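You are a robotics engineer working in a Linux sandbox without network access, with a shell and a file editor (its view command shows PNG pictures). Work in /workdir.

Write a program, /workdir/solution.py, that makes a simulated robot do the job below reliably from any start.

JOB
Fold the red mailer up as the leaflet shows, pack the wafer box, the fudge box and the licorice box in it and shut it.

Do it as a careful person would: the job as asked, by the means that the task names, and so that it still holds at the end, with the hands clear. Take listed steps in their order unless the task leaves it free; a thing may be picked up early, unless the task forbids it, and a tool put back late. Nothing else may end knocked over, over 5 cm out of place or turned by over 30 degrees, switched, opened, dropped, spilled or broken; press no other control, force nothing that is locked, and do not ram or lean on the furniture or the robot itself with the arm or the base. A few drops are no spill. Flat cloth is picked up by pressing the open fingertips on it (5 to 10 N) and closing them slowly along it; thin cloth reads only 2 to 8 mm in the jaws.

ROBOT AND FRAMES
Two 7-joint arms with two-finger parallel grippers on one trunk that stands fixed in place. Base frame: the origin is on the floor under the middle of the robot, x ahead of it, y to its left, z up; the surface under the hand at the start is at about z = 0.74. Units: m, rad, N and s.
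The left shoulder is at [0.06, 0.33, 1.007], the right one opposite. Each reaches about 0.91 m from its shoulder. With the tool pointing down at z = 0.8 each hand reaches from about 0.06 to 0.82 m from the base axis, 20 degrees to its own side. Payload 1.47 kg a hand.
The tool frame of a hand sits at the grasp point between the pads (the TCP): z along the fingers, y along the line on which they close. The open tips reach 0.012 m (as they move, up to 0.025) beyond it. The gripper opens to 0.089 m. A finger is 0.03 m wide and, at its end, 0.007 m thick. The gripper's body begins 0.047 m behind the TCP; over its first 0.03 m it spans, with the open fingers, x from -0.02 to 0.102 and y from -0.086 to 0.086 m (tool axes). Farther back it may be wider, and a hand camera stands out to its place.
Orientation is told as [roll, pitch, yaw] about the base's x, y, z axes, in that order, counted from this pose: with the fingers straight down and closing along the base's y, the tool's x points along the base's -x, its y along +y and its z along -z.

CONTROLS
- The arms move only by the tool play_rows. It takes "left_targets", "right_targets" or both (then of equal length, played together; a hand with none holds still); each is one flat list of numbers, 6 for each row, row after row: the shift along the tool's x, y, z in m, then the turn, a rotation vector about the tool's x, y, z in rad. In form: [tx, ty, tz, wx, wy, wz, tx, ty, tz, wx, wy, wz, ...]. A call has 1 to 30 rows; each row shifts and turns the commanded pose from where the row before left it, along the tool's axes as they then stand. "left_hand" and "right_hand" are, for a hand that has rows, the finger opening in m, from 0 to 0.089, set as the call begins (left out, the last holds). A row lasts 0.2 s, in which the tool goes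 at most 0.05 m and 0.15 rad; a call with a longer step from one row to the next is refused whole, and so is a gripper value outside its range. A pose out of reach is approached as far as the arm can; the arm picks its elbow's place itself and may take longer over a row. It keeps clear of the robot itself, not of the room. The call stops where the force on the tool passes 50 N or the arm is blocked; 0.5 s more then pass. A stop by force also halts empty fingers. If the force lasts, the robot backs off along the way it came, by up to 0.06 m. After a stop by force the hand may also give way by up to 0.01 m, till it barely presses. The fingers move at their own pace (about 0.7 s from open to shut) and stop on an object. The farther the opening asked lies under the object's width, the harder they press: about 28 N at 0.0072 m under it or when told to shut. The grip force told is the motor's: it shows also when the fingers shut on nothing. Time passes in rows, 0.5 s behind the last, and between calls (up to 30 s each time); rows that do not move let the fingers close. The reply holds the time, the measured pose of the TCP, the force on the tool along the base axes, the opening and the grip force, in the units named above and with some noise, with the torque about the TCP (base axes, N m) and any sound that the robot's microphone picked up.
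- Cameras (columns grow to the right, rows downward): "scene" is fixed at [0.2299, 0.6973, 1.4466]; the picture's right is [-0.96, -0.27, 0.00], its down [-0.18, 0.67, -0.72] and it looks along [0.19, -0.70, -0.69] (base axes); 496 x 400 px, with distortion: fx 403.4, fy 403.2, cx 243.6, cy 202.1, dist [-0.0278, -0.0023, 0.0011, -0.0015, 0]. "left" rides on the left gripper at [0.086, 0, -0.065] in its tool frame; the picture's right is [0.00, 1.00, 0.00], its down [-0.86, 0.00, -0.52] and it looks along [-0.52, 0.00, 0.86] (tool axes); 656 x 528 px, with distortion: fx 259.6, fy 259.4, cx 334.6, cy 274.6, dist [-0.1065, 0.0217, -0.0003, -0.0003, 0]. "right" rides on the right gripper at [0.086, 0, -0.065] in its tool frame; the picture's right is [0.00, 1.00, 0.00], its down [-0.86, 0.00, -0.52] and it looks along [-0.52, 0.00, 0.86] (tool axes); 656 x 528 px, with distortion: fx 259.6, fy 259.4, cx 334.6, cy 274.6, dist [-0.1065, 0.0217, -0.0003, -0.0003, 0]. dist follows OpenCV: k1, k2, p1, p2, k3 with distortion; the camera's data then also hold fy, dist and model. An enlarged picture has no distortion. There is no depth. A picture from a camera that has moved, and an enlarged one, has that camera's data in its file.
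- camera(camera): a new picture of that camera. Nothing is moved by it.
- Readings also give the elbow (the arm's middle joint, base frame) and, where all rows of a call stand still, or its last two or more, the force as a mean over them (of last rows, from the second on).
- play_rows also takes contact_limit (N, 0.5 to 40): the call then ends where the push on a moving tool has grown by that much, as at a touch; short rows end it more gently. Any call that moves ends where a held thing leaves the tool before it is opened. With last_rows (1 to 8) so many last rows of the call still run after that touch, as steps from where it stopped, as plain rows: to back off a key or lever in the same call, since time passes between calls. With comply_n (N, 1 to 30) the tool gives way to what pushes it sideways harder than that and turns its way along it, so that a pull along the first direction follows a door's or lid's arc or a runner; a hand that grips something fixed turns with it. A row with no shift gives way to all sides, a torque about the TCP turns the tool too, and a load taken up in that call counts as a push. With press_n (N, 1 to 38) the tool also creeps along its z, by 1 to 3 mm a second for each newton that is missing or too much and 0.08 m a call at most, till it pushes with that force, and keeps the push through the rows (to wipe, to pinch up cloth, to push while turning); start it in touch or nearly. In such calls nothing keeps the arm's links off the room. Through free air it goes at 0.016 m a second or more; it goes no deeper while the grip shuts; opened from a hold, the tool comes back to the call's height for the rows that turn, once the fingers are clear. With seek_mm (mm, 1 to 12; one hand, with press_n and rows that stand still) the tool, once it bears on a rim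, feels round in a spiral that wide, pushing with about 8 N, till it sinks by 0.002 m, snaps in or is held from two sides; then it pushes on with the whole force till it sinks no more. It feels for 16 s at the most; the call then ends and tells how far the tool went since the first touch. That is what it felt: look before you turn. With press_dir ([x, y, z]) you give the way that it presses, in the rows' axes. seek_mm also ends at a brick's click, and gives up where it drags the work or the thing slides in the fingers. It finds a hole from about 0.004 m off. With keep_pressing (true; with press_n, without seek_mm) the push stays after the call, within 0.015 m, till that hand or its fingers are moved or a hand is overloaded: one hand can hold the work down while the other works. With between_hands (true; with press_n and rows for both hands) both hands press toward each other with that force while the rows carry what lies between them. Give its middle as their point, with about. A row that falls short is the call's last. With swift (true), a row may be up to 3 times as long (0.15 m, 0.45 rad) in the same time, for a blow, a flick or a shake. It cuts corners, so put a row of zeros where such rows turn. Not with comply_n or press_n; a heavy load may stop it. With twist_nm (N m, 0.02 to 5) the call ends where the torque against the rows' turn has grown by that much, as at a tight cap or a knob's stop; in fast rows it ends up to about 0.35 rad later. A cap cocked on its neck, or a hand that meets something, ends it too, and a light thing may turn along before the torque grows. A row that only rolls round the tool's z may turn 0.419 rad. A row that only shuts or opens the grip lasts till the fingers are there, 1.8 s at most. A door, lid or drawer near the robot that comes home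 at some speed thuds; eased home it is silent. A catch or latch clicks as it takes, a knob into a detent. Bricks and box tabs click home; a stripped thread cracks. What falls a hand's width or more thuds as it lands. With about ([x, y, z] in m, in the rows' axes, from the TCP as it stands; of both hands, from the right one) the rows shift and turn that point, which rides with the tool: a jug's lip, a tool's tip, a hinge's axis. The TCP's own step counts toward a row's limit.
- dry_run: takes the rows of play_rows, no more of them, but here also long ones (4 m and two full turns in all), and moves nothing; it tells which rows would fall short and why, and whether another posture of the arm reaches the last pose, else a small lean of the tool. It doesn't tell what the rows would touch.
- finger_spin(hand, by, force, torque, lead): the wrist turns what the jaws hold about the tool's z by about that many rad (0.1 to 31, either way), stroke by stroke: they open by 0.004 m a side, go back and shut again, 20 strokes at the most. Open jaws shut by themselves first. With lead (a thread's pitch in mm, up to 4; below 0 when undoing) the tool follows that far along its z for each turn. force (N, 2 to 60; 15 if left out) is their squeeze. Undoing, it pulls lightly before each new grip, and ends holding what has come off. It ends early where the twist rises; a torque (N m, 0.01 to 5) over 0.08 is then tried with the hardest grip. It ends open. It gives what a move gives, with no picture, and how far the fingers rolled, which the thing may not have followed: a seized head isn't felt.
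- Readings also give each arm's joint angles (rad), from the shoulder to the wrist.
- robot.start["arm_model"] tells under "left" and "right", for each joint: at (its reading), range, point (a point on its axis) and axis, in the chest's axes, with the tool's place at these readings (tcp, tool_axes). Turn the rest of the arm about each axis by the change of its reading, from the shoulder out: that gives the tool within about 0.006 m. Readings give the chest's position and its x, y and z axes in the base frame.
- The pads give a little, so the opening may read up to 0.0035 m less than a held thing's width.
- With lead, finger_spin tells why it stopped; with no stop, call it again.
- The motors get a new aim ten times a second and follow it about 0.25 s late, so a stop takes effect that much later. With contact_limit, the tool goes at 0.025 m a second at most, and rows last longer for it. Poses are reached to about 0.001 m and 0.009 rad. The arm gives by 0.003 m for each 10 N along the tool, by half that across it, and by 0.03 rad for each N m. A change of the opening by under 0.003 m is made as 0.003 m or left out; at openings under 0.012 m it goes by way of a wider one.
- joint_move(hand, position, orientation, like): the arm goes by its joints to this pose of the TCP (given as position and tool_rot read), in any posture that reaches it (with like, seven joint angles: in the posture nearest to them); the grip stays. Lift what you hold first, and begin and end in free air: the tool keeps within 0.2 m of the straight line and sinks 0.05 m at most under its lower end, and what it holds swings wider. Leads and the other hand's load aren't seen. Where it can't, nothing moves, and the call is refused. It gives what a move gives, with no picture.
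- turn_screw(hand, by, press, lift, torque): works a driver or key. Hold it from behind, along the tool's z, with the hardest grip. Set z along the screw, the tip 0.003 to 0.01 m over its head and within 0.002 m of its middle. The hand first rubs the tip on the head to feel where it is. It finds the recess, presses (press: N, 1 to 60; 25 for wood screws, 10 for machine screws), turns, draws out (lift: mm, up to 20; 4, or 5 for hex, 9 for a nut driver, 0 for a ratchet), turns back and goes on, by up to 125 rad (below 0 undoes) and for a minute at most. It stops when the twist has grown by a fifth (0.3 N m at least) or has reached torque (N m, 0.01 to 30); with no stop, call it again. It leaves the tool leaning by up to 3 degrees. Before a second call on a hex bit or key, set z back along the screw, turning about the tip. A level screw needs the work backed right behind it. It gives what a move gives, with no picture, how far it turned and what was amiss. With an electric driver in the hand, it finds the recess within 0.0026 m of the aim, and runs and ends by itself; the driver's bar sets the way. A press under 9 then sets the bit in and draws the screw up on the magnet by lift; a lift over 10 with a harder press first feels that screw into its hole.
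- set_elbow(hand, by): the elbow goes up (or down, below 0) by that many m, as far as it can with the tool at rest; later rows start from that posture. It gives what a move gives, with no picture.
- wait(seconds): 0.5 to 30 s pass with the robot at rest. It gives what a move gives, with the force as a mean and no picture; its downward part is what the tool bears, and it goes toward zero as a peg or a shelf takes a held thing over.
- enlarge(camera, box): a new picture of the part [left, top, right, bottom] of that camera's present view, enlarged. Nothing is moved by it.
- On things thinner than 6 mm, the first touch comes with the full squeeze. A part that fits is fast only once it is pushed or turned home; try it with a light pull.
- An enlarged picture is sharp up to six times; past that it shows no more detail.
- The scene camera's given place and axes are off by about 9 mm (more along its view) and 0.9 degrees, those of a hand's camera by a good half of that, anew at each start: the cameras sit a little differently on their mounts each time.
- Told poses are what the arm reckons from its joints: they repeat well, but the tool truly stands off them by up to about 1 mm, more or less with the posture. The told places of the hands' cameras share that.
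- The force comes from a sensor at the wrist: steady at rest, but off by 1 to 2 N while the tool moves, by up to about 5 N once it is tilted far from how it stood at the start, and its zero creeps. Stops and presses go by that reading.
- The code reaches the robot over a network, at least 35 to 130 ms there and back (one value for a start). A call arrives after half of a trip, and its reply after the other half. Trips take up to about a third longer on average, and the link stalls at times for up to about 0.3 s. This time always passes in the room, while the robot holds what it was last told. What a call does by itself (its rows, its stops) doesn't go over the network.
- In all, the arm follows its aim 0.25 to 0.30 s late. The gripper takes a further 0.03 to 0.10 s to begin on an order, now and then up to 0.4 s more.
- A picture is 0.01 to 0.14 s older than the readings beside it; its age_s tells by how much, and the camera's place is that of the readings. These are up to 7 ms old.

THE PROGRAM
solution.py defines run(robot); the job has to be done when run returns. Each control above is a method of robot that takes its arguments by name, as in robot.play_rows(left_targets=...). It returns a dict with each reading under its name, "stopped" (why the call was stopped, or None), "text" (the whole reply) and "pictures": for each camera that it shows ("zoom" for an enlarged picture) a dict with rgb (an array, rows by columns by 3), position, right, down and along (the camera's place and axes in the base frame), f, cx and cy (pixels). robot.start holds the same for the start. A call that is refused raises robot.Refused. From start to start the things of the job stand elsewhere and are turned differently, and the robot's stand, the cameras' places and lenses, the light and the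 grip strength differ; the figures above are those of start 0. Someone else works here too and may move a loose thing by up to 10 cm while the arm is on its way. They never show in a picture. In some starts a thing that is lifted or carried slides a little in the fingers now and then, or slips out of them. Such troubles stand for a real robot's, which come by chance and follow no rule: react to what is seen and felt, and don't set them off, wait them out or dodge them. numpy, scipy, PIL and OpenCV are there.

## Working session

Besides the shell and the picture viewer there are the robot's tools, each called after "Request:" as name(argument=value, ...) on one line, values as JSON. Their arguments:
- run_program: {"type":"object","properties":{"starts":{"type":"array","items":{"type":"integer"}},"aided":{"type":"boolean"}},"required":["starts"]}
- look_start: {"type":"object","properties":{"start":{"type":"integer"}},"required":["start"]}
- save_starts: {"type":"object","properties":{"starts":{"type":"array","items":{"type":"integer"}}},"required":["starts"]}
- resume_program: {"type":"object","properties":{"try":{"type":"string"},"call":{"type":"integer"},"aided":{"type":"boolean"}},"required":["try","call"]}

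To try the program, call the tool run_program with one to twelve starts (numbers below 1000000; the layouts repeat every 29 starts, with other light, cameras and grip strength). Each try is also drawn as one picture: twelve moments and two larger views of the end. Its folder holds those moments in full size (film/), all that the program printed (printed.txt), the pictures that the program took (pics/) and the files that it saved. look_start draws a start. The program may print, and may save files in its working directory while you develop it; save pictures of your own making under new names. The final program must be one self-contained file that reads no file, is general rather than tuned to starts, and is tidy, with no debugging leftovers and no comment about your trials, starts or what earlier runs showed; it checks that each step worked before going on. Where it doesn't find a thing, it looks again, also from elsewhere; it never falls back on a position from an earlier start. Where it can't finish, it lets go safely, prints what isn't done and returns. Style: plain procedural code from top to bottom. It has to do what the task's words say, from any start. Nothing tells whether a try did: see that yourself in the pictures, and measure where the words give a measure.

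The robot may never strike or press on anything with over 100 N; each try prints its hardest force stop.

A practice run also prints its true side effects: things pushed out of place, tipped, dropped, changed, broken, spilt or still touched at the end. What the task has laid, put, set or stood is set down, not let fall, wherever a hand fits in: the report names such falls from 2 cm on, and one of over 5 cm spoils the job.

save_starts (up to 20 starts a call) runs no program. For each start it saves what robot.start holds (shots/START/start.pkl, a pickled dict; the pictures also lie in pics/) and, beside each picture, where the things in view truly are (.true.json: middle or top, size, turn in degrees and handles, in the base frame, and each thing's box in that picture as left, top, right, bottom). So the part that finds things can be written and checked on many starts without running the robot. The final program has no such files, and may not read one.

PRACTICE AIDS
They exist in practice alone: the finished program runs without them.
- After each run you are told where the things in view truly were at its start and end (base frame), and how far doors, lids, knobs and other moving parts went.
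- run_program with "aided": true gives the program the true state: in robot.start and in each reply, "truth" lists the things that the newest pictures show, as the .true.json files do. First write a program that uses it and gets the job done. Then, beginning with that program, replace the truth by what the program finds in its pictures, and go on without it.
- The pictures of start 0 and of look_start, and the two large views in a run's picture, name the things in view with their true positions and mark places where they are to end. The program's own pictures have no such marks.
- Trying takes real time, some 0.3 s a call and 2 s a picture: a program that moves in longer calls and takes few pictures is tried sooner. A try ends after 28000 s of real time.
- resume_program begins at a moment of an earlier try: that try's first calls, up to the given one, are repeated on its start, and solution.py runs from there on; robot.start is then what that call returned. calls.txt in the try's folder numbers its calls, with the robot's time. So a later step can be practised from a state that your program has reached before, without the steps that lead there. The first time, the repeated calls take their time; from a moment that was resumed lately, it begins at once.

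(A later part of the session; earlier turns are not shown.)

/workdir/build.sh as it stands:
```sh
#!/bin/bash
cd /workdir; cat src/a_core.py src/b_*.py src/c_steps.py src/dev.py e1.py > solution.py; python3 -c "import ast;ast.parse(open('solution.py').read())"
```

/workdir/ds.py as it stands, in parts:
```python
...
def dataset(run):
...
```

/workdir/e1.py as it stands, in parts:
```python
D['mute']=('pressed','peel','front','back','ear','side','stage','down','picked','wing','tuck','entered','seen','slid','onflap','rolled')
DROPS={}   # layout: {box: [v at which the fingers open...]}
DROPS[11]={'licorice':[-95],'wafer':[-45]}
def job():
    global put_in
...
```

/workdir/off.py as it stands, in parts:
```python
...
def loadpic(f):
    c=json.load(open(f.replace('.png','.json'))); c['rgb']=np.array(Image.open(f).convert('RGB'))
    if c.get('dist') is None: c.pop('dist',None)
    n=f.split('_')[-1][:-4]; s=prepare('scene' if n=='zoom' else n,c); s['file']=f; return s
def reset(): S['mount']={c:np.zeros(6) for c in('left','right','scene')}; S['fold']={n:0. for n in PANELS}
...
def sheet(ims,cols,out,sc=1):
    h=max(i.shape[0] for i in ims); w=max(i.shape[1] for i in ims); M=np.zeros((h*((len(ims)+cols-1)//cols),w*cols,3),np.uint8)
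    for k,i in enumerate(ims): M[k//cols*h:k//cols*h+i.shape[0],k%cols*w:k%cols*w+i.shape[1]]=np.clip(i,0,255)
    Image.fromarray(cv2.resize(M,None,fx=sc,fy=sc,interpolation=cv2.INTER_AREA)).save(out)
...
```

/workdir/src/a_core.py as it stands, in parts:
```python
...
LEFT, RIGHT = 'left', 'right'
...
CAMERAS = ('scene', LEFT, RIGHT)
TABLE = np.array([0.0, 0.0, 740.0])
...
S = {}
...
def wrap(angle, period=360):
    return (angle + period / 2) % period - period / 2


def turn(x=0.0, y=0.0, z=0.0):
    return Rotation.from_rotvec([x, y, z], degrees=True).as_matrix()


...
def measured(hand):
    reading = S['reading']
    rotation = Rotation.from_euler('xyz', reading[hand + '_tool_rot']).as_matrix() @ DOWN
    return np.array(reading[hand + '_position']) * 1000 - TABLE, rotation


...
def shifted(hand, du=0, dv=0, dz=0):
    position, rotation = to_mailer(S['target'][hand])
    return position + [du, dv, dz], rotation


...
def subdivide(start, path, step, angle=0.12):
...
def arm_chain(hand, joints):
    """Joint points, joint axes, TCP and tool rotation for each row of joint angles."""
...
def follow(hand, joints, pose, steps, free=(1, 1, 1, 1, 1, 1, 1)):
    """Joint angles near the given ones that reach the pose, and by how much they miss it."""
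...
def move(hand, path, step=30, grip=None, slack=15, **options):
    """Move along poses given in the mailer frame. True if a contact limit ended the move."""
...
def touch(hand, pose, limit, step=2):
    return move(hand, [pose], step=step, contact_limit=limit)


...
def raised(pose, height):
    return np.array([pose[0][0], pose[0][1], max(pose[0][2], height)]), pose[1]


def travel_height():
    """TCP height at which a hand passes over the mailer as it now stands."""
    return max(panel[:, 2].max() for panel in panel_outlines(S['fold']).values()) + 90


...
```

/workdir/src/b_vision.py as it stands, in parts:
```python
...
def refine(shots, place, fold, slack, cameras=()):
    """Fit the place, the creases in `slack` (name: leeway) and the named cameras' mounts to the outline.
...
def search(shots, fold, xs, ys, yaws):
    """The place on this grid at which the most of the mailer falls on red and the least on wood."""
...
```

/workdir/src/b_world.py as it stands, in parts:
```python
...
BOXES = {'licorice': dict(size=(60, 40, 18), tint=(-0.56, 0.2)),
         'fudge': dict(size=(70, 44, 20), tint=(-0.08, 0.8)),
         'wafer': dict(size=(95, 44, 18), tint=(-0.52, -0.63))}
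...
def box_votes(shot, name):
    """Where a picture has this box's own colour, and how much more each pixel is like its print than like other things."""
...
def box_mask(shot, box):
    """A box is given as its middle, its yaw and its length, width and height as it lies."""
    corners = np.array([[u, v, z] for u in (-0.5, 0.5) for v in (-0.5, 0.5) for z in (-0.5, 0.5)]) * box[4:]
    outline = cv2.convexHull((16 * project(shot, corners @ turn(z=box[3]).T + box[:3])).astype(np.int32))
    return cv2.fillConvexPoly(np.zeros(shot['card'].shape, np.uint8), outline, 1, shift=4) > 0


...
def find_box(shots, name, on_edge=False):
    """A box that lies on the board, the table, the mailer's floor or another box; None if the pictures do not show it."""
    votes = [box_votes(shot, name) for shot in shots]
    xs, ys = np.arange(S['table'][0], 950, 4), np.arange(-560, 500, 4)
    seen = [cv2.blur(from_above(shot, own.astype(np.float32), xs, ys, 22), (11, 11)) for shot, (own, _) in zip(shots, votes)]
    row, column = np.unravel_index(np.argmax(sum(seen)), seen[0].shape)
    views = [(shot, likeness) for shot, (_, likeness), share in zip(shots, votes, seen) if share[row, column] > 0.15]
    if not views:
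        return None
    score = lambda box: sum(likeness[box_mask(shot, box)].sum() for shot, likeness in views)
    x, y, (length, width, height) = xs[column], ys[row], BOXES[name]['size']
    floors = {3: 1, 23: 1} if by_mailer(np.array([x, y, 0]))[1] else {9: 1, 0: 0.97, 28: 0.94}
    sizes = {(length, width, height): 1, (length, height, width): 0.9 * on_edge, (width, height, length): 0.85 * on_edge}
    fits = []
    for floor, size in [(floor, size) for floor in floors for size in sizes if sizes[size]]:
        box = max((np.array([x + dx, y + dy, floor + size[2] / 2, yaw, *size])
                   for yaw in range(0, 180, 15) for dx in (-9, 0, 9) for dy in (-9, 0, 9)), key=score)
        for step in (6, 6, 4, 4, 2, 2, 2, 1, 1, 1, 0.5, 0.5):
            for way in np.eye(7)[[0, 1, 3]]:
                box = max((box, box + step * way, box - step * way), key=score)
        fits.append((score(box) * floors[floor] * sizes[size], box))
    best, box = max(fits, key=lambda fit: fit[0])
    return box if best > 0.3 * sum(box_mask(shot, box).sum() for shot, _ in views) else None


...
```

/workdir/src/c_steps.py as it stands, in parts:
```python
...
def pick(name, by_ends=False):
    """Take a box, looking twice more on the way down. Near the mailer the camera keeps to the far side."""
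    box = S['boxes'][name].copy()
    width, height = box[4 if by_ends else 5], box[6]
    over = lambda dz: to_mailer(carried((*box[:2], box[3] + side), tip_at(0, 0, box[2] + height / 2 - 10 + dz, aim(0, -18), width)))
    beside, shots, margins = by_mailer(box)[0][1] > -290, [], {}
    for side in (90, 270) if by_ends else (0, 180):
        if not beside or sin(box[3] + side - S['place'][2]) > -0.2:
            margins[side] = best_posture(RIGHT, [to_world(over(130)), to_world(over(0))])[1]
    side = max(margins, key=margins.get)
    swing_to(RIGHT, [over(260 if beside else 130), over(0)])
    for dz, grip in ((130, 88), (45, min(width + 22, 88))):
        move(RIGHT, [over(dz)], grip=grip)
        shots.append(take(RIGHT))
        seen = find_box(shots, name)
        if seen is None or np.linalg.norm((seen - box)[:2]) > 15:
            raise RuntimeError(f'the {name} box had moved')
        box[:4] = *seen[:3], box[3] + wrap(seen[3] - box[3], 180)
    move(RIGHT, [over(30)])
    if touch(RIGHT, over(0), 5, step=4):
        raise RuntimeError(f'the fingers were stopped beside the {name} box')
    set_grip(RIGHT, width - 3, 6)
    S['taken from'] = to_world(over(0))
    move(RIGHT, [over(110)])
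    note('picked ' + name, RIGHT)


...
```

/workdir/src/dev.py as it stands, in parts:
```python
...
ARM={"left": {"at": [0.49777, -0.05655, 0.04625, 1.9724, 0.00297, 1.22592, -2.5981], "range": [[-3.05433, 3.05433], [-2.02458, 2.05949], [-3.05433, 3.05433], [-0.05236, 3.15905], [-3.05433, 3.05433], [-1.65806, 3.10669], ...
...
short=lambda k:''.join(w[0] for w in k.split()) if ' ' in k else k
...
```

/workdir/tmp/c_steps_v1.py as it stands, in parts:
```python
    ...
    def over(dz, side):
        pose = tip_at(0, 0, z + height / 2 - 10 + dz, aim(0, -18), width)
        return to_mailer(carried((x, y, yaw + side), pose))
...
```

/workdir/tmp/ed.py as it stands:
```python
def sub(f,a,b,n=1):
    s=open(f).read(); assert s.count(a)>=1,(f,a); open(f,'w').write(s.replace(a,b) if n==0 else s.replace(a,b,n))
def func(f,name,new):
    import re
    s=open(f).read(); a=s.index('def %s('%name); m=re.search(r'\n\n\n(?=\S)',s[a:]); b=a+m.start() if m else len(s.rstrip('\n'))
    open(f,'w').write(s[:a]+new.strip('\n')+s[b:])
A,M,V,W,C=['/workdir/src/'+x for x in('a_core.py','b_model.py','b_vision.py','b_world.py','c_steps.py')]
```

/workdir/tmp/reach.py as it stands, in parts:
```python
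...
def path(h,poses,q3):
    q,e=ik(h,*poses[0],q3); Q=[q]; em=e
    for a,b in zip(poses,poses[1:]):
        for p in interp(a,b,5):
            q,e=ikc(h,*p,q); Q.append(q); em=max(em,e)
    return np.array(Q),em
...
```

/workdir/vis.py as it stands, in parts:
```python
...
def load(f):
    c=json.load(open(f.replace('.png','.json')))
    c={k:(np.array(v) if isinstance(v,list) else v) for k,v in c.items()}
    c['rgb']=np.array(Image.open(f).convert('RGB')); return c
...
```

View /workdir/runs/094_start50/film.png

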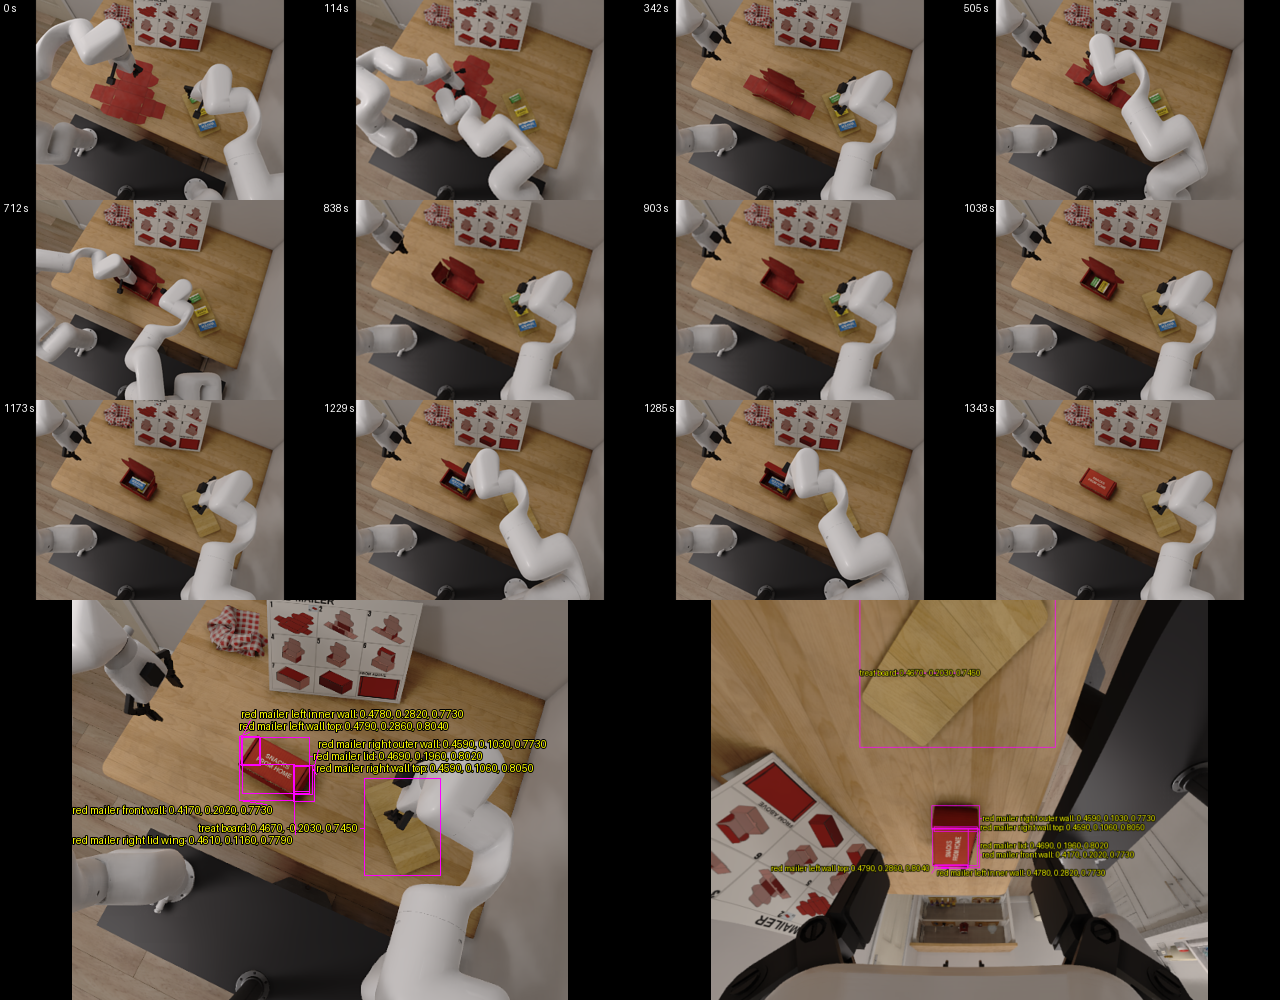

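```bash
cd /workdir && cat off.py | head -40; ls runs/094_start50/pics | sed -n '1,3p'; ls runs/094_start50/pics | grep -E "^(56[0-3]|57[4-9]|59[0-5])"; cat > tmp/w2.py <<'E'
import sys,pickle,glob,numpy as np
sys.path.insert(0,'/workdir')
from off import *
np.set_printoptions(precision=2,suppress=True,linewidth=220)
S['arm_model']=ARM; S['chest']=np.array([0,0,1007.])-TABLE
for d in sorted(glob.glob('/workdir/runs/09[0-9]_start*')+glob.glob('/workdir/runs/1[0-9][0-9]_start*')):
    if len(sys.argv)>1 and d.split('/')[-1]<sys.argv[1]: continue
    try: L=pickle.load(open(d+'/log.pkl','rb'))
    except Exception: continue
    idx=[i for i,l in enumerate(L) if 'right_joint angles' in l[2]]
    J=np.array([L[i][2]['right_joint angles'] for i in idx])
    p,a,_,_=arm_chain(RIGHT,J)
    b=np.minimum(p[:,3,1]-125*np.abs(a[:,3,1])-45,p[:,4,1]-90)
    tags=[None]*len(L); t=None
    for i,l in enumerate(L):
        if l[4]: t=l[4]
        tags[i]=t
    o=np.argsort(b); out=[]; seen=set()
    for k in o:
        tg=tags[idx[k]]
        if tg in seen or b[k]>-455: continue
        seen.add(tg); out.append('%d:%s %.0f'%(idx[k]+1,(tg or '').split(':')[-1],b[k]))
    print(d.split('/')[-1],out[:5])
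E
python3 tmp/w2.py
```

```text
# offline access to the program's vision
import sys,glob,json,pickle,numpy as np,cv2,time
from PIL import Image
np.set_printoptions(precision=1,suppress=True,linewidth=200)
src=''.join(open(f).read() for f in ['/workdir/src/a_core.py']+sorted(glob.glob('/workdir/src/b_*.py'))+['/workdir/src/c_steps.py','/workdir/src/dev.py'])
exec(src,globals())
def loadpic(f):
    c=json.load(open(f.replace('.png','.json'))); c['rgb']=np.array(Image.open(f).convert('RGB'))
    if c.get('dist') is None: c.pop('dist',None)
    n=f.split('_')[-1][:-4]; s=prepare('scene' if n=='zoom' else n,c); s['file']=f; return s
def reset(): S['mount']={c:np.zeros(6) for c in('left','right','scene')}; S['fold']={n:0. for n in PANELS}
def overlay(shot,place,fold,matches=True):
    im=np.clip(shot['rgb'],0,255).astype(np.uint8).copy(); m=silhouette(shot,place,fold)
    cv2.drawContours(im,cv2.findContours(m,cv2.RETR_LIST,cv2.CHAIN_APPROX_NONE)[0],-1,(0,255,255),1)
    if matches:
        for p in outline_matches(shot,place,fold,3)[2]: cv2.circle(im,tuple(int(round(x)) for x in p),1,(0,0,255),-1)
    return im
def topview(shot,place,ur,vr,res,z=3):
    u=np.arange(*ur,res); v=np.arange(vr[1],vr[0],-res); P=np.stack([*np.meshgrid(u,v),np.full((len(v),len(u)),z)],-1)@turn(z=place[2]).T+[place[0],place[1],0]
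    return cv2.remap(shot['rgb'],project(shot,P).astype(np.float32),None,cv2.INTER_CUBIC)
def sheet(ims,cols,out,sc=1):
    h=max(i.shape[0] for i in ims); w=max(i.shape[1] for i in ims); M=np.zeros((h*((len(ims)+cols-1)//cols),w*cols,3),np.uint8)
    for k,i in enumerate(ims): M[k//cols*h:k//cols*h+i.shape[0],k%cols*w:k%cols*w+i.shape[1]]=np.clip(i,0,255)
    Image.fromarray(cv2.resize(M,None,fx=sc,fy=sc,interpolation=cv2.INTER_AREA)).save(out)
reset()
000_left.json
000_left.png
000_right.json
561_right.json
561_right.png
563_right.json
563_right.png
574_left.json
574_left.png
575_right.json
575_right.png
590_right.json
590_right.png
593_right.json
593_right.png
090_start31 ['568:carry_out -515', '257:fold_ear -466', '502:job -466']
090_start32 ['1:survey -506']
090_start33 ['1:survey -523', '203:fold_ear -495', '365:pin -471', '388:roll_side -460']
090_start38 ['1:survey -520', '208:fold_ear -482', '379:pin -475', '577:fold_wing -473', '418:roll_side -466']
090_start39 ['1:survey -521', '492:job -501', '549:carry_out -500', '380:pin -485', '201:fold_ear -472']
090_start41 ['504:job -501', '556:carry_out -492', '222:fold_ear -468']
091_start30 ['1:survey -618', '506:job -502', '533:carry_out -486', '245:fold_ear -469']
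091_start32 ['499:job -595', '1:survey -506', '223:fold_ear -480', '410:pin -476', '609:fold_wing -474']
091_start33 ['1:survey -523', '210:fold_ear -497', '398:pin -471', '422:roll_side -460']
091_start40 ['229:fold_ear -483', '416:pin -476', '447:roll_side -467', '523:carry_out -467']
091_start42 ['1:survey -522', '576:carry_out -493', '519:job -491', '234:fold_ear -473', '604:fold_wing -470']
091_start43 ['18:survey -487', '553:job -480', '536:carry_out -473', '230:fold_ear -469']
092_start30 ['1:survey -618', '438:pin -485', '640:fold_wing -471', '251:fold_ear -470', '538:job -469']
092_start33 ['1:survey -523', '226:fold_ear -495', '414:pin -471', '615:job -469', '178:fold_back_wall -463']
092_start40 ['211:fold_ear -469']
093_start33 ['1:survey -523', '236:fold_ear -493', '414:pin -476', '445:roll_side -466', '152:job -463']
093_start40 ['215:fold_ear -469']
094_start40 ['211:fold_ear -469', '544:put_in -466']
094_start44 ['565:put_in -501', '1:survey -482', '212:fold_ear -472', '596:fold_wing -472', '554:job -457']
094_start45 ['387:raise_side -522', '1:survey -506', '573:put_in -496', '220:fold_ear -466', '530:job -457']
094_start48 ['1:survey -512', '616:put_in -508', '222:fold_ear -471', '530:job -460']
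094_start49 ['1:survey -565', '606:fold_wing -523', '488:job -516', '220:fold_ear -505', '575:put_in -490']
094_start50 ['220:fold_ear -529', '610:put_in -512', '1:survey -510', '644:fold_wing -509', '600:job -459']
```

```bash
cd /workdir && cat > tmp/w3.py <<'E'
import sys,pickle,glob,numpy as np
sys.path.insert(0,'/workdir')
from off import *
np.set_printoptions(precision=2,suppress=True,linewidth=220)
S['arm_model']=ARM; S['chest']=np.array([0,0,1007.])-TABLE
for a in sys.argv[1:]:
    run,st,c=a.split(':'); L=pickle.load(open('/workdir/runs/%s_start%s/log.pkl'%(run,st),'rb')); c=int(c); print(a)
    for i in range(c-4,c+1):
        n,k,r,p,tag=L[i]
        if 'right_joint angles' not in r or not('right_targets' in k or k.get('hand')=='right'): continue
        J=np.array([r['right_joint angles']]); P,A,tcp,R=arm_chain(RIGHT,J)
        print('  ',i+1,n[:5],'tcp',tcp[0].round(0),'z',R[0][:,2],'elbow',P[0,3].round(0),'wrist',P[0,4].round(0),'bulge %.0f'%(P[0,3,1]-125*abs(A[0,3,1])-45),J[0])
E
python3 tmp/w3.py 094:50:220 094:50:610 094:50:644 094:49:606 094:49:488 094:45:387 091:32:499
```

```text
094:50:220
   217 play_ tcp [501.  91.  36.] z [ 0.12  0.88 -0.47] elbow [ 183. -131.  452.] wrist [428. -92. 203.] bulge -267 [ 1.16  0.76 -0.66  2.05  2.14  1.14 -2.63]
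   219 play_ tcp [473. -44.  98.] z [ 0.11  0.82 -0.56] elbow [ 148. -217.  528.] wrist [ 401. -207.  284.] bulge -375 [ 1.2   0.37 -0.9   2.36  1.75  1.08 -2.61]
   220 play_ tcp [474. -42. 260.] z [ 0.11  0.82 -0.56] elbow [  92. -371.  560.] wrist [ 377. -222.  418.] bulge -529 [ 1.31 -0.22 -0.92  2.35  1.14  0.73 -2.07]
   221 play_ tcp [471. -38. 267.] z [ 0.1   0.81 -0.58] elbow [  86. -364.  562.] wrist [ 375. -217.  427.] bulge -522 [ 1.18 -0.2  -0.78  2.33  1.11  0.76 -2.03]
094:50:610
   607 play_ tcp [460. 185.  61.] z [ 0.32  0.27 -0.91] elbow [ 182. -158.  477.] wrist [354.  53. 256.] bulge -279 [ 0.97  0.61 -0.07  1.87 -0.24  0.25  2.77]
   608 play_ tcp [450. 186. 110.] z [ 0.33  0.27 -0.9 ] elbow [ 163. -176.  500.] wrist [341.  54. 304.] bulge -295 [ 1.    0.49 -0.07  1.89 -0.23  0.34  2.78]
   609 play_ tcp [424. -42. 146.] z [ 0.33  0.27 -0.9 ] elbow [  79. -319.  564.] wrist [ 287. -152.  336.] bulge -462 [ 0.77 -0.1  -0.1   2.6  -0.    0.2   2.3 ]
   610 play_ tcp [425. -43. 311.] z [ 0.33  0.27 -0.9 ] elbow [  19. -369.  559.] wrist [ 289. -152.  501.] bulge -512 [ 0.72 -0.37 -0.05  2.33 -0.02  0.74  2.31]
   611 joint tcp [429. 192. 293.] z [ 0.51  0.   -0.86] elbow [ 132. -195.  523.] wrist [287. 118. 495.] bulge -296 [ 1.06  0.36  0.05  1.51 -0.56  1.08  1.33]
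094:50:644
   641 play_ tcp [476. -39. 168.] z [ 0.1   0.89 -0.44] elbow [ 121. -221.  537.] wrist [ 401. -229.  325.] bulge -381 [ 1.48  0.35 -1.26  2.38  1.74  1.27 -2.38]
   642 play_ tcp [477. -39. 311.] z [ 0.11  0.89 -0.44] elbow [  47. -218.  543.] wrist [ 385. -237.  449.] bulge -379 [ 2.12  0.43 -2.02  2.29  1.58  1.4  -2.01]
   643 joint tcp [470. -60. 309.] z [-0.07  0.87 -0.48] elbow [  81. -230.  547.] wrist [ 420. -262.  462.] bulge -393 [ 1.88  0.36 -1.87  2.16  1.39  1.56 -1.14]
   644 joint tcp [455. -78. 307.] z [-0.18  0.88 -0.44] elbow [ 102. -340.  561.] wrist [ 432. -292.  450.] bulge -509 [ 1.05 -0.07 -0.92  2.16  1.09  1.38 -0.43]
   645 joint tcp [442. -98. 306.] z [-0.19  0.83 -0.53] elbow [  83. -335.  564.] wrist [ 419. -299.  466.] bulge -505 [ 0.35 -0.1  -0.25  2.18  1.    1.4   0.1 ]
094:49:606
   603 play_ tcp [528.  78. 128.] z [ 0.07  0.9  -0.44] elbow [ 171. -158.  483.] wrist [ 455. -117.  282.] bulge -303 [ 1.19  0.63 -0.81  2.02  1.93  1.22 -2.3 ]
   605 play_ tcp [506. -63. 168.] z [ 0.07  0.89 -0.44] elbow [ 154. -231.  532.] wrist [ 437. -255.  326.] bulge -394 [ 1.15  0.36 -1.03  2.26  1.63  1.32 -2.37]
   606 play_ tcp [505. -62. 311.] z [ 0.07  0.9  -0.44] elbow [ 100. -357.  561.] wrist [ 419. -265.  445.] bulge -523 [ 1.31 -0.14 -1.07  2.2   1.2   1.02 -1.96]
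   607 joint tcp [ 440. -140.  300.] z [ 0.    0.26 -0.97] elbow [  15. -239.  547.] wrist [ 365. -201.  539.] bulge -401 [-0.71 -0.44  0.87  2.11  0.61  1.34  1.54]
094:49:488
   486 joint tcp [ 462. -273.  268.] z [-0.61  0.32 -0.72] elbow [ 215. -267.  513.] wrist [ 558. -341.  498.] bulge -427 [ 0.63  0.47 -0.89  1.53  0.52  2.07  2.38]
   487 joint tcp [ 458. -263.  243.] z [-0.53  0.52 -0.67] elbow [ 194. -329.  533.] wrist [ 531. -388.  457.] bulge -497 [ 0.12  0.29 -0.29  1.73  0.53  1.85  1.84]
   488 joint tcp [ 454. -241.  250.] z [-0.4   0.54 -0.74] elbow [ 145. -346.  552.] wrist [ 485. -373.  470.] bulge -516 [-0.35  0.12  0.27  1.91  0.51  1.63  1.29]
   489 joint tcp [ 444. -233.  250.] z [-0.27  0.4  -0.88] elbow [  95. -312.  562.] wrist [ 439. -326.  491.] bulge -482 [-0.84 -0.09  0.81  2.06  0.47  1.48  0.77]
094:45:387
   384 play_ tcp [485. 103.  99.] z [ 0.02  0.88 -0.47] elbow [ 154. -142.  478.] wrist [426. -88. 262.] bulge -280 [-1.85 -0.65  2.33  2.06  1.97  1.19 -2.34]
   386 play_ tcp [481. -62. 215.] z [ 0.01  0.43 -0.9 ] elbow [ 110. -320.  560.] wrist [ 403. -176.  433.] bulge -478 [-1.41  0.04  1.85  2.18  0.48  0.83 -1.42]
   387 play_ tcp [480. -62. 308.] z [ 0.01  0.42 -0.91] elbow [ 108. -370.  558.] wrist [ 408. -193.  519.] bulge -522 [-1.55  0.22  2.05  2.01  0.21  1.02 -1.16]
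   388 joint tcp [473. -79. 307.] z [-0.09  0.33 -0.94] elbow [ 121. -365.  556.] wrist [ 427. -194.  534.] bulge -518 [-1.33  0.21  1.82  1.91  0.15  1.21 -0.48]
091:32:499
   496 play_ tcp [ 336. -387.   70.] z [ 0.18 -0.26 -0.95] elbow [ -24. -402.  543.] wrist [ 234. -373.  307.] bulge -565 [ 0.41 -0.51 -0.65  2.99 -1.08  0.59 -1.46]
   497 play_ tcp [ 336. -386.   39.] z [ 0.18 -0.26 -0.95] elbow [  29. -378.  559.] wrist [ 241. -380.  279.] bulge -542 [ 0.39 -0.3  -0.68  2.97 -1.23  0.41 -1.31]
   498 play_ tcp [ 336. -386.   39.] z [ 0.18 -0.26 -0.95] elbow [  29. -378.  559.] wrist [ 241. -380.  279.] bulge -542 [ 0.39 -0.3  -0.68  2.97 -1.23  0.41 -1.31]
   499 play_ tcp [ 336. -386.  149.] z [ 0.18 -0.25 -0.95] elbow [ -98. -434.  496.] wrist [ 225. -361.  381.] bulge -595 [ 0.45 -0.84 -0.52  2.92 -0.81  0.97 -1.66]
   500 joint tcp [462. -58. 148.] z [ 0.31 -0.01 -0.95] elbow [ 106. -295.  559.] wrist [ 342. -118.  369.] bulge -440 [ 0.68  0.02 -0.03  2.35 -0.37  0.56 -2.19]
```

```bash
cd /workdir && cat tmp/b7.py; head -30 runs/094_start50/calls.txt | cut -c1-100 | tail -3; grep -nE "^ *(56[0-3]|57[4-9]|59[0-5])\b" runs/094_start50/calls.txt | cut -c1-90; ls runs/094_start50/pics/*.png | tail -62 | head -24 | xargs -n1 basename | tr '\n' ' '
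```

```text
import sys; sys.path.insert(0,'/workdir'); sys.path.insert(0,'/workdir/tmp')
from off import *
import multiprocessing as mp
R=pickle.load(open('/workdir/tmp/boxviews.pkl','rb'))
old=box_votes
def new(shot,name):
    logs = np.log(shot['rgb'] + 6)
    tints = logs[..., :2] - logs[..., 1:]
    tints = tints - np.median(tints[shot['wood']], axis=0)
    off = lambda tint: np.linalg.norm((tints - tint) * (K, 1), axis=2)
    white, own = np.array([-0.16, -0.32]), np.array(BOXES[name]['tint'])
    blend = np.clip((tints - white) @ (own - white) / np.sum((own - white) ** 2), 0, 1.3)
    printed = off(white + blend[..., None] * (own - white))
    likeness = np.clip((np.minimum(off((0, 0)), off((-0.03, 0.18))) - printed) / 0.1 + B0, -0.3, 1)
    return (np.linalg.norm(tints - own, axis=2) < 0.35) & ~shot['card'], np.where(shot['card'] | (shot['rgb'][..., 0] < 60) & (blend < BL), -0.3, likeness)
def one(a):
    global K,B0,BL
    o,cfg=a
    if cfg: K,B0,BL=cfg
    S['place']=np.array([490,170,0.])
    S['mount']=o['mount']; S['table']=(190,900); s=loadpic(o['file']); out=[]
    for n,b in o['boxes'].items():
        d=np.linalg.norm(s['position'][:2]-b[:2]); m=box_mask(s,np.r_[b,BOXES[n]['size']])
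        if b[1]>60 or b[2]>25 or m.sum()<300 or m[0].any() or m[-1].any() or m[:,0].any() or m[:,-1].any() or old(s,n)[0][m].mean()<0.2: continue
        f=find_box([s],n,cfg is not None)
        out.append((n,o['tag'] or ('close' if d<190 else 'mid'),o['file'],None if f is None else np.array([np.linalg.norm(f[:2]-b[:2]),abs(f[2]-b[2]),abs(wrap(f[3]-b[3],180))])))
    return out
if __name__=='__main__':
  for cfg in eval(sys.argv[1]):
    with mp.Pool(2) as P: E=sum(P.map(one,[(o,cfg) for o in R[::int(sys.argv[2])]]),[])
    print(cfg)
    for n in BOXES:
        for tag in ('close','survey'):
            e=[x[3] for x in E if x[0]==n and x[1]==tag]; g=np.array([x for x in e if x is not None])
            print('  ',n,tag,len(e),'none',len(e)-len(g),'xy',np.percentile(g[:,0],[50,90,100]),'z wrong',int((g[:,1]>4).sum()),'yaw',np.percentile(g[:,2],[50,90,100]))
28 54.2 s camera
29 54.3 s camera
30 58.0 s play_rows
560:560 1025.9 s play_rows
561:561 1026.0 s camera
562:562 1027.7 s play_rows
563:563 1027.8 s camera
574:574 1042.2 s camera
575:575 1046.2 s joint_move
576:576 1047.0 s play_rows
577:577 1047.1 s camera
578:578 1048.7 s play_rows
579:579 1048.8 s camera
590:590 1064.0 s camera
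591:591 1068.0 s joint_move
592:592 1068.8 s play_rows
593:593 1068.9 s camera
594:594 1070.6 s play_rows
595:595 1070.8 s camera
563_right.png 573_scene.png 574_left.png 575_right.png 584_right.png 588_scene.png 589_left.png 590_right.png 593_right.png 596_right.png 598_right.png 604_scene.png 605_left.png 606_right.png 609_right.png 612_right.png 614_right.png 620_scene.png 621_left.png 622_right.png 625_right.png 628_right.png 630_right.png 636_scene.png 
```

```bash
cd /workdir && cat ds.py | head -30; cat > tmp/w4.py <<'E'
import sys,pickle,glob,numpy as np
sys.path.insert(0,'/workdir')
from off import *
np.set_printoptions(precision=2,suppress=True,linewidth=220)
S['arm_model']=ARM; S['chest']=np.array([0,0,1007.])-TABLE
for a in sys.argv[1:]:
    run,st,c=a.split(':'); L=pickle.load(open('/workdir/runs/%s_start%s/log.pkl'%(run,st),'rb')); c=int(c); print(a,end=' ')
    r=next(L[i][2] for i in range(c-2,0,-1) if 'right_joint angles' in L[i][2]); S['reading']=r
    for dx,dy in ((0,0),(40,0),(80,0),(120,0),(0,-60),(60,-60)):
        J=np.array([r['right_joint angles']]); p,R=measured(RIGHT); worst=0; m=9
        for pose in subdivide((p,R),[(np.array([p[0]+dx,p[1]+dy,310]),R)],30):
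            J,_=follow(RIGHT,J,pose,4); P,A,_,_=arm_chain(RIGHT,J); worst=min(worst,P[0,3,1]-125*abs(A[0,3,1])-45)
        print((dx,dy),int(worst),end='  ')
    print()
E
python3 tmp/w4.py 094:50:220 094:50:610 094:50:642 094:49:606 094:45:387 094:48:616 094:49:220 093:33:236 090:31:568
```

```text
# dataset of looks with truth
from off import *
def dataset(run):
    d='/workdir/runs/'+run; L=pickle.load(open(d+'/log.pkl','rb')); files=sorted(glob.glob(d+'/pics/*.png')); out=[]; TT={}; last=None; k=0; reading=None
    files=[f for f in files if not os.path.basename(f).startswith('000_')]
    for i,(n,kw,r,p,tag) in enumerate(L):
        TT.update({t['name'].replace('red mailer ',''):t for t in r.get('truth',[])})
        if 'left_position' in r: reading=r
        if n in('camera','enlarge'):
            if last!=i-1: out.append(dict(call=i+1,tag=tag,files=[],reading=reading,fresh=set()))
            last=i; o=out[-1]; o['files'].append(files[k]); k+=1; D['T']=TT
            o['fresh']|=set(true_fold({t['name'].replace('red mailer ',''):t for t in r.get('truth',[])} or {'x':{}}))
            if 'red mailer' in TT: o.update(place=true_place(TT),fold=dict({n:0. for n in PANELS},**true_fold(TT)),boxes=true_boxes())
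    return out
import os
094:50:220 (0, 0) -553  (40, 0) -513  (80, 0) -455  (120, 0) -416  (0, -60) -581  (60, -60) -517  
094:50:610 (0, 0) -515  (40, 0) -499  (80, 0) -483  (120, 0) -473  (0, -60) -548  (60, -60) -521  
094:50:642 (0, 0) -564  (40, 0) -461  (80, 0) -406  (120, 0) -383  (0, -60) -470  (60, -60) -467  
094:49:606 (0, 0) -526  (40, 0) -452  (80, 0) -409  (120, 0) -396  (0, -60) -551  (60, -60) -437  
094:45:387 (0, 0) -526  (40, 0) -480  (80, 0) -455  (120, 0) -437  (0, -60) -569  (60, -60) -487  
094:48:616 (0, 0) -508  (40, 0) -480  (80, 0) -455  (120, 0) -441  (0, -60) -544  (60, -60) -499  
094:49:220 (0, 0) -510  (40, 0) -471  (80, 0) -436  (120, 0) -415  (0, -60) -531  (60, -60) -467  
093:33:236 (0, 0) -495  (40, 0) -457  (80, 0) -427  (120, 0) -409  (0, -60) -514  (60, -60) -455  
090:31:568 (0, 0) -514  (40, 0) -486  (80, 0) -461  (120, 0) -447  (0, -60) -549  (60, -60) -504  
```

```bash
cd /workdir && grep -n "rise(" src/*.py | grep -v "rise(hand)\|rise(RIGHT)\|rise(LEFT)"; cat > tmp/b8.py <<'E'
import sys; sys.path.insert(0,'/workdir')
from ds import *
def picks(run):
    return [o for o in dataset(run)]
if __name__=='__main__':
    O=[o for o in dataset('094_start50') if o['call'] in(558,561,563,593,595)]
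    ims=[]
    for o in O:
        s=loadpic(o['files'][0]); S['place']=o['place']; S['table']=(249,720); b=np.r_[o['boxes']['wafer'],BOXES['wafer']['size']]
        m=box_mask(s,b); r,c=np.nonzero(m); r0,c0=int(r.mean()),int(c.mean())
        own,lk=box_votes(s,'wafer'); im=s['rgb'].copy(); cv2.drawContours(im,cv2.findContours(m.astype(np.uint8),cv2.RETR_LIST,cv2.CHAIN_APPROX_NONE)[0],-1,(255,0,0),1)
        pad=lambda a:np.pad(a,((150,150),(150,150),(0,0)))[r0:r0+300,c0:c0+300]
        ims+=[pad(im),pad(np.dstack([(lk+.3)*190]*3))]
        print(o['call'],find_box([s],'wafer'),b[:4])
    sheet(ims[::2]+ims[1::2],5,'tmp/o.png',0.85)
E
python3 tmp/b8.py
```

```text
src/a_core.py:280:def rise(hand, height=None):
558 [ 408.  -264.5   18.   131.    95.    44.    18. ] [ 407. -263.   18.  130.]
561 [ 405.5 -259.5   18.   130.    95.    44.    18. ] [ 407. -263.   18.  130.]
563 [ 406.  -259.5   18.   130.    95.    44.    18. ] [ 407. -263.   18.  130.]
593 [ 406. -260.   18.  130.   95.   44.   18.] [ 407. -263.   18.  130.]
595 [ 405.5 -260.    18.   130.    95.    44.    18. ] [ 407. -263.   18.  130.]
```

View /workdir/tmp/o.png

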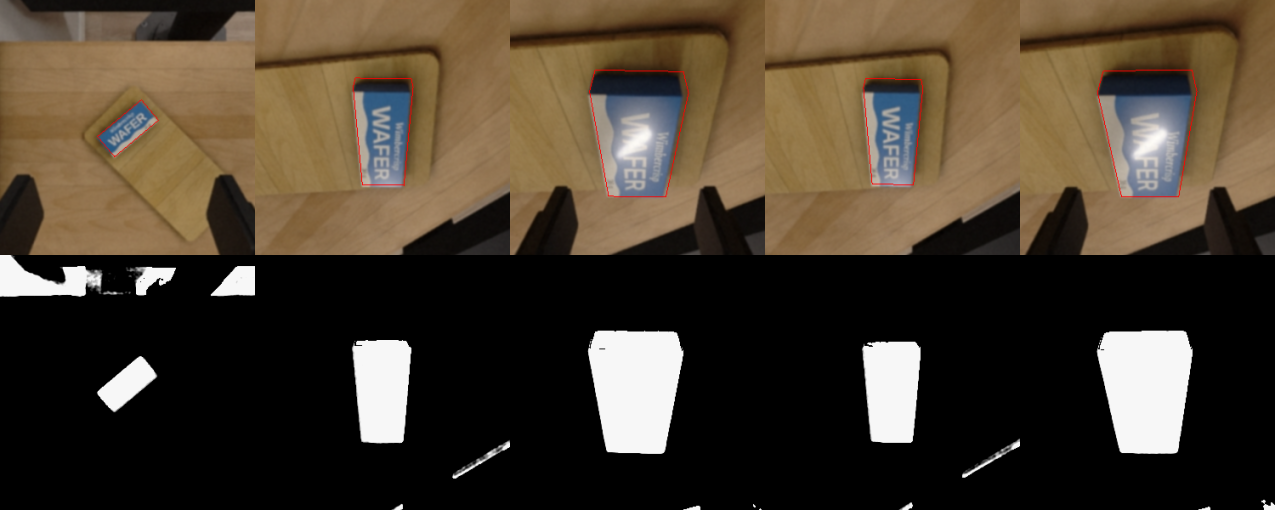

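```bash
cd /workdir && cat > tmp/cal.py <<'E'
import sys; sys.path.insert(0,'/workdir')
from ds import *
def calibrate(run):
    reset(); O=dataset(run); d='/workdir/runs/'+run
    first=[loadpic(f) for f in sorted(glob.glob(d+'/pics/000_*.png'))]
    F=[f for o in O if o['tag']=='survey' for f in o['files']]; P=[loadpic(f) for f in F]
    place=search(first,S['fold'],np.arange(200,800,20),np.arange(-200,450,20),np.arange(-180,180,8))
    S['place'],_,_=refine(first,place,S['fold'],{},CAMERAS)
    overview=max([s for s in P if s['camera']=='scene'],key=lambda s:s['card'].sum()); hands=[s for s in P if s['camera']!='scene']
    S['place'],_,fit=refine([overview]+hands[-2:]+hands[:-2],S['place'],S['fold'],{},CAMERAS)
    return O,fit
if __name__=='__main__':
    O,fit=calibrate(sys.argv[1]); print(S['mount'],fit)
    O=[o for o in O if o['call'] in(558,561,563,593,595)]; S['table']=(249,720); S['place']=O[0]['place']
    P=[loadpic(o['files'][0]) for o in O]
    for sh in([0],[1],[2],[1,2],[3],[4],[3,4]): print(sh,find_box([P[k] for k in sh],'wafer'))
E
python3 tmp/cal.py 094_start50; python3 -c "
import json,glob
for f in sorted(glob.glob('/workdir/runs/094_start50/pics/59*_right.json'))[:1]: print(json.load(open(f)))"
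```

```text
{'left': array([-3.4, -2.1, -3.5, -0.1, -0.2,  0.4]), 'right': array([ 1.5, -0.3, -2.5,  0.3, -0. , -0.1]), 'scene': array([ 1.7,  0.1, -9.2,  0. ,  0.1,  0.1])} [np.int64(279), np.int64(269), np.int64(259), np.int64(270), np.int64(260), np.int64(242), np.int64(248), np.int64(262), np.int64(263), np.int64(283), np.int64(267)]
[0] [ 405.  -263.    18.   130.5   95.    44.    18. ]
[1] [ 404. -260.    9.  131.   95.   44.   18.]
[2] [ 406.5 -262.    18.   130.    95.    44.    18. ]
[1, 2] [ 403.  -259.     9.   130.5   95.    44.    18. ]
[3] [ 403.  -258.5    9.   129.5   95.    44.    18. ]
[4] [ 406.  -262.5   18.   130.5   95.    44.    18. ]
[3, 4] [ 412.  -269.5   18.   130.    95.    44.    18. ]
{'position': [0.4388, -0.2413, 1.0808], 'right': [-1.0, 0.0, 0.0018], 'down': [0.0014, 0.6951, 0.719], 'along': [-0.0013, 0.719, -0.695], 'f': 259.6, 'cx': 334.6, 'cy': 274.6, 'fy': 259.4, 'dist': [-0.1065, 0.0217, -0.0003, -0.0003, 0], 'model': 'radial', 'age_s': 0.029}
```

```bash
cd /workdir/tmp && cat > p17.py <<'E'
from ed import *
sub(W,'''        for step in (6, 6, 4, 4, 2, 2, 2, 1, 1, 1, 0.5, 0.5):
            for way in np.eye(7)[[0, 1, 3]]:
''','''        for step in (6, 6, 4, 4, 2, 2, 2, 1, 1, 1, 0.5, 0.5):
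            for way in (np.eye(7)[3], *np.pad(turn(z=box[3]).T[:2], ((0, 0), (0, 4)))):
''')
func(A,'rise','''
def rise(hand):
    """Go up; beside the mailer the right hand also goes ahead, which keeps its elbow off the wall.

    A press that was kept ends on the way and leaves the hand a little short.
    """
    position, _ = S['target'][hand] = measured(hand)
    top = raised(shifted(hand), travel_height())
    path = [top]
    if hand == RIGHT and top[0][1] < -185 and top[0][2] - position[2] > 70:
        path = [shifted(hand, dz=45), (top[0] + [np.clip(560 - position[0], 0, 100), 0, 0], top[1])]
    move(hand, path, slack=60)
    S['target'][hand] = measured(hand)
''')
sub(C,'''    if touch(RIGHT, over(0), 5, step=4):
        raise RuntimeError(f'the fingers were stopped beside the {name} box')
''','''    if touch(RIGHT, over(0), 5, step=4):
        if measured(RIGHT)[0][2] - over(0)[0][2] > 4:
            raise RuntimeError(f'the fingers were stopped on their way round the {name} box')
        box[2] += 8
        move(RIGHT, [over(0)])
''')
E
cat > b9.py <<'E'
import sys; sys.path.insert(0,'/workdir'); sys.path.insert(0,'/workdir/tmp')
from cal import *
import multiprocessing as mp
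def one(run):
    f='/workdir/tmp/cal_%s.pkl'%run
    if os.path.exists(f): O,S['mount']=pickle.load(open(f,'rb'))
    else: O,_=calibrate(run); pickle.dump((O,S['mount']),open(f,'wb'))
    S['table']=(190,900); out=[]
    R=[o for o in O if o['tag'] is None and len(o['files'])==1]
    for a,b in zip(R,R[1:]):
        if b['call']-a['call']!=2: continue
        S['place']=b['place']; P=[loadpic(o['files'][0]) for o in(a,b)]
        tcp=np.array(b['reading']['right_position'])*1000
        n=min(b['boxes'],key=lambda n:np.linalg.norm(b['boxes'][n][:2]-tcp[:2])); t=b['boxes'][n]
        if np.linalg.norm(t[:2]-tcp[:2])>30: continue
        g=find_box(P,n); out.append((run,b['call'],n,None if g is None else np.array([np.linalg.norm(g[:2]-t[:2]),abs(g[2]-t[2]),abs(wrap(g[3]-t[3],180))])))
    return out
if __name__=='__main__':
    runs=[os.path.basename(d) for d in sorted(glob.glob('/workdir/runs/09[2-9]_start*')) if '093' not in d]
    with mp.Pool(2) as P: E=sum(P.map(one,runs),[])
    g=np.array([e[3] for e in E if e[3] is not None]); print(len(E),len(g),np.percentile(g,[50,90,100],axis=0).T)
    for e in E:
        if e[3] is None or e[3][0]>3 or e[3][1]>3: print(e)
E
cd /workdir; time python3 tmp/b9.py; cd tmp; python3 p17.py; cd ..; python3 tmp/b9.py
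```

```text
32 32 [[1.4 3.  8.5]
 [0.  0.  0. ]
 [0.5 1.  1. ]]
('092_start30', 595, 'wafer', array([7.8, 0. , 0.5]))
('094_start40', 468, 'licorice', array([3., 0., 0.]))
('094_start50', 579, 'wafer', array([8.5, 0. , 0. ]))
('094_start50', 595, 'wafer', array([4.3, 0. , 0. ]))
32 32 [[1.2 2.4 3.2]
 [0.  0.  0. ]
 [0.5 0.5 1. ]]
('094_start40', 468, 'licorice', array([3.2, 0. , 0. ]))
real	0m20.810s
user	0m37.825s
sys	0m1.407s
```

```bash
cd /workdir && python3 - <<'E'
s=open('e1.py').read()
s=s.replace("DROPS[11]={'licorice':[-95],'wafer':[-45]}\n","").replace("'rolled')","'rolled','box')")
open('e1.py','w').write(s)
E
./build.sh
```

```text
(no output)
```

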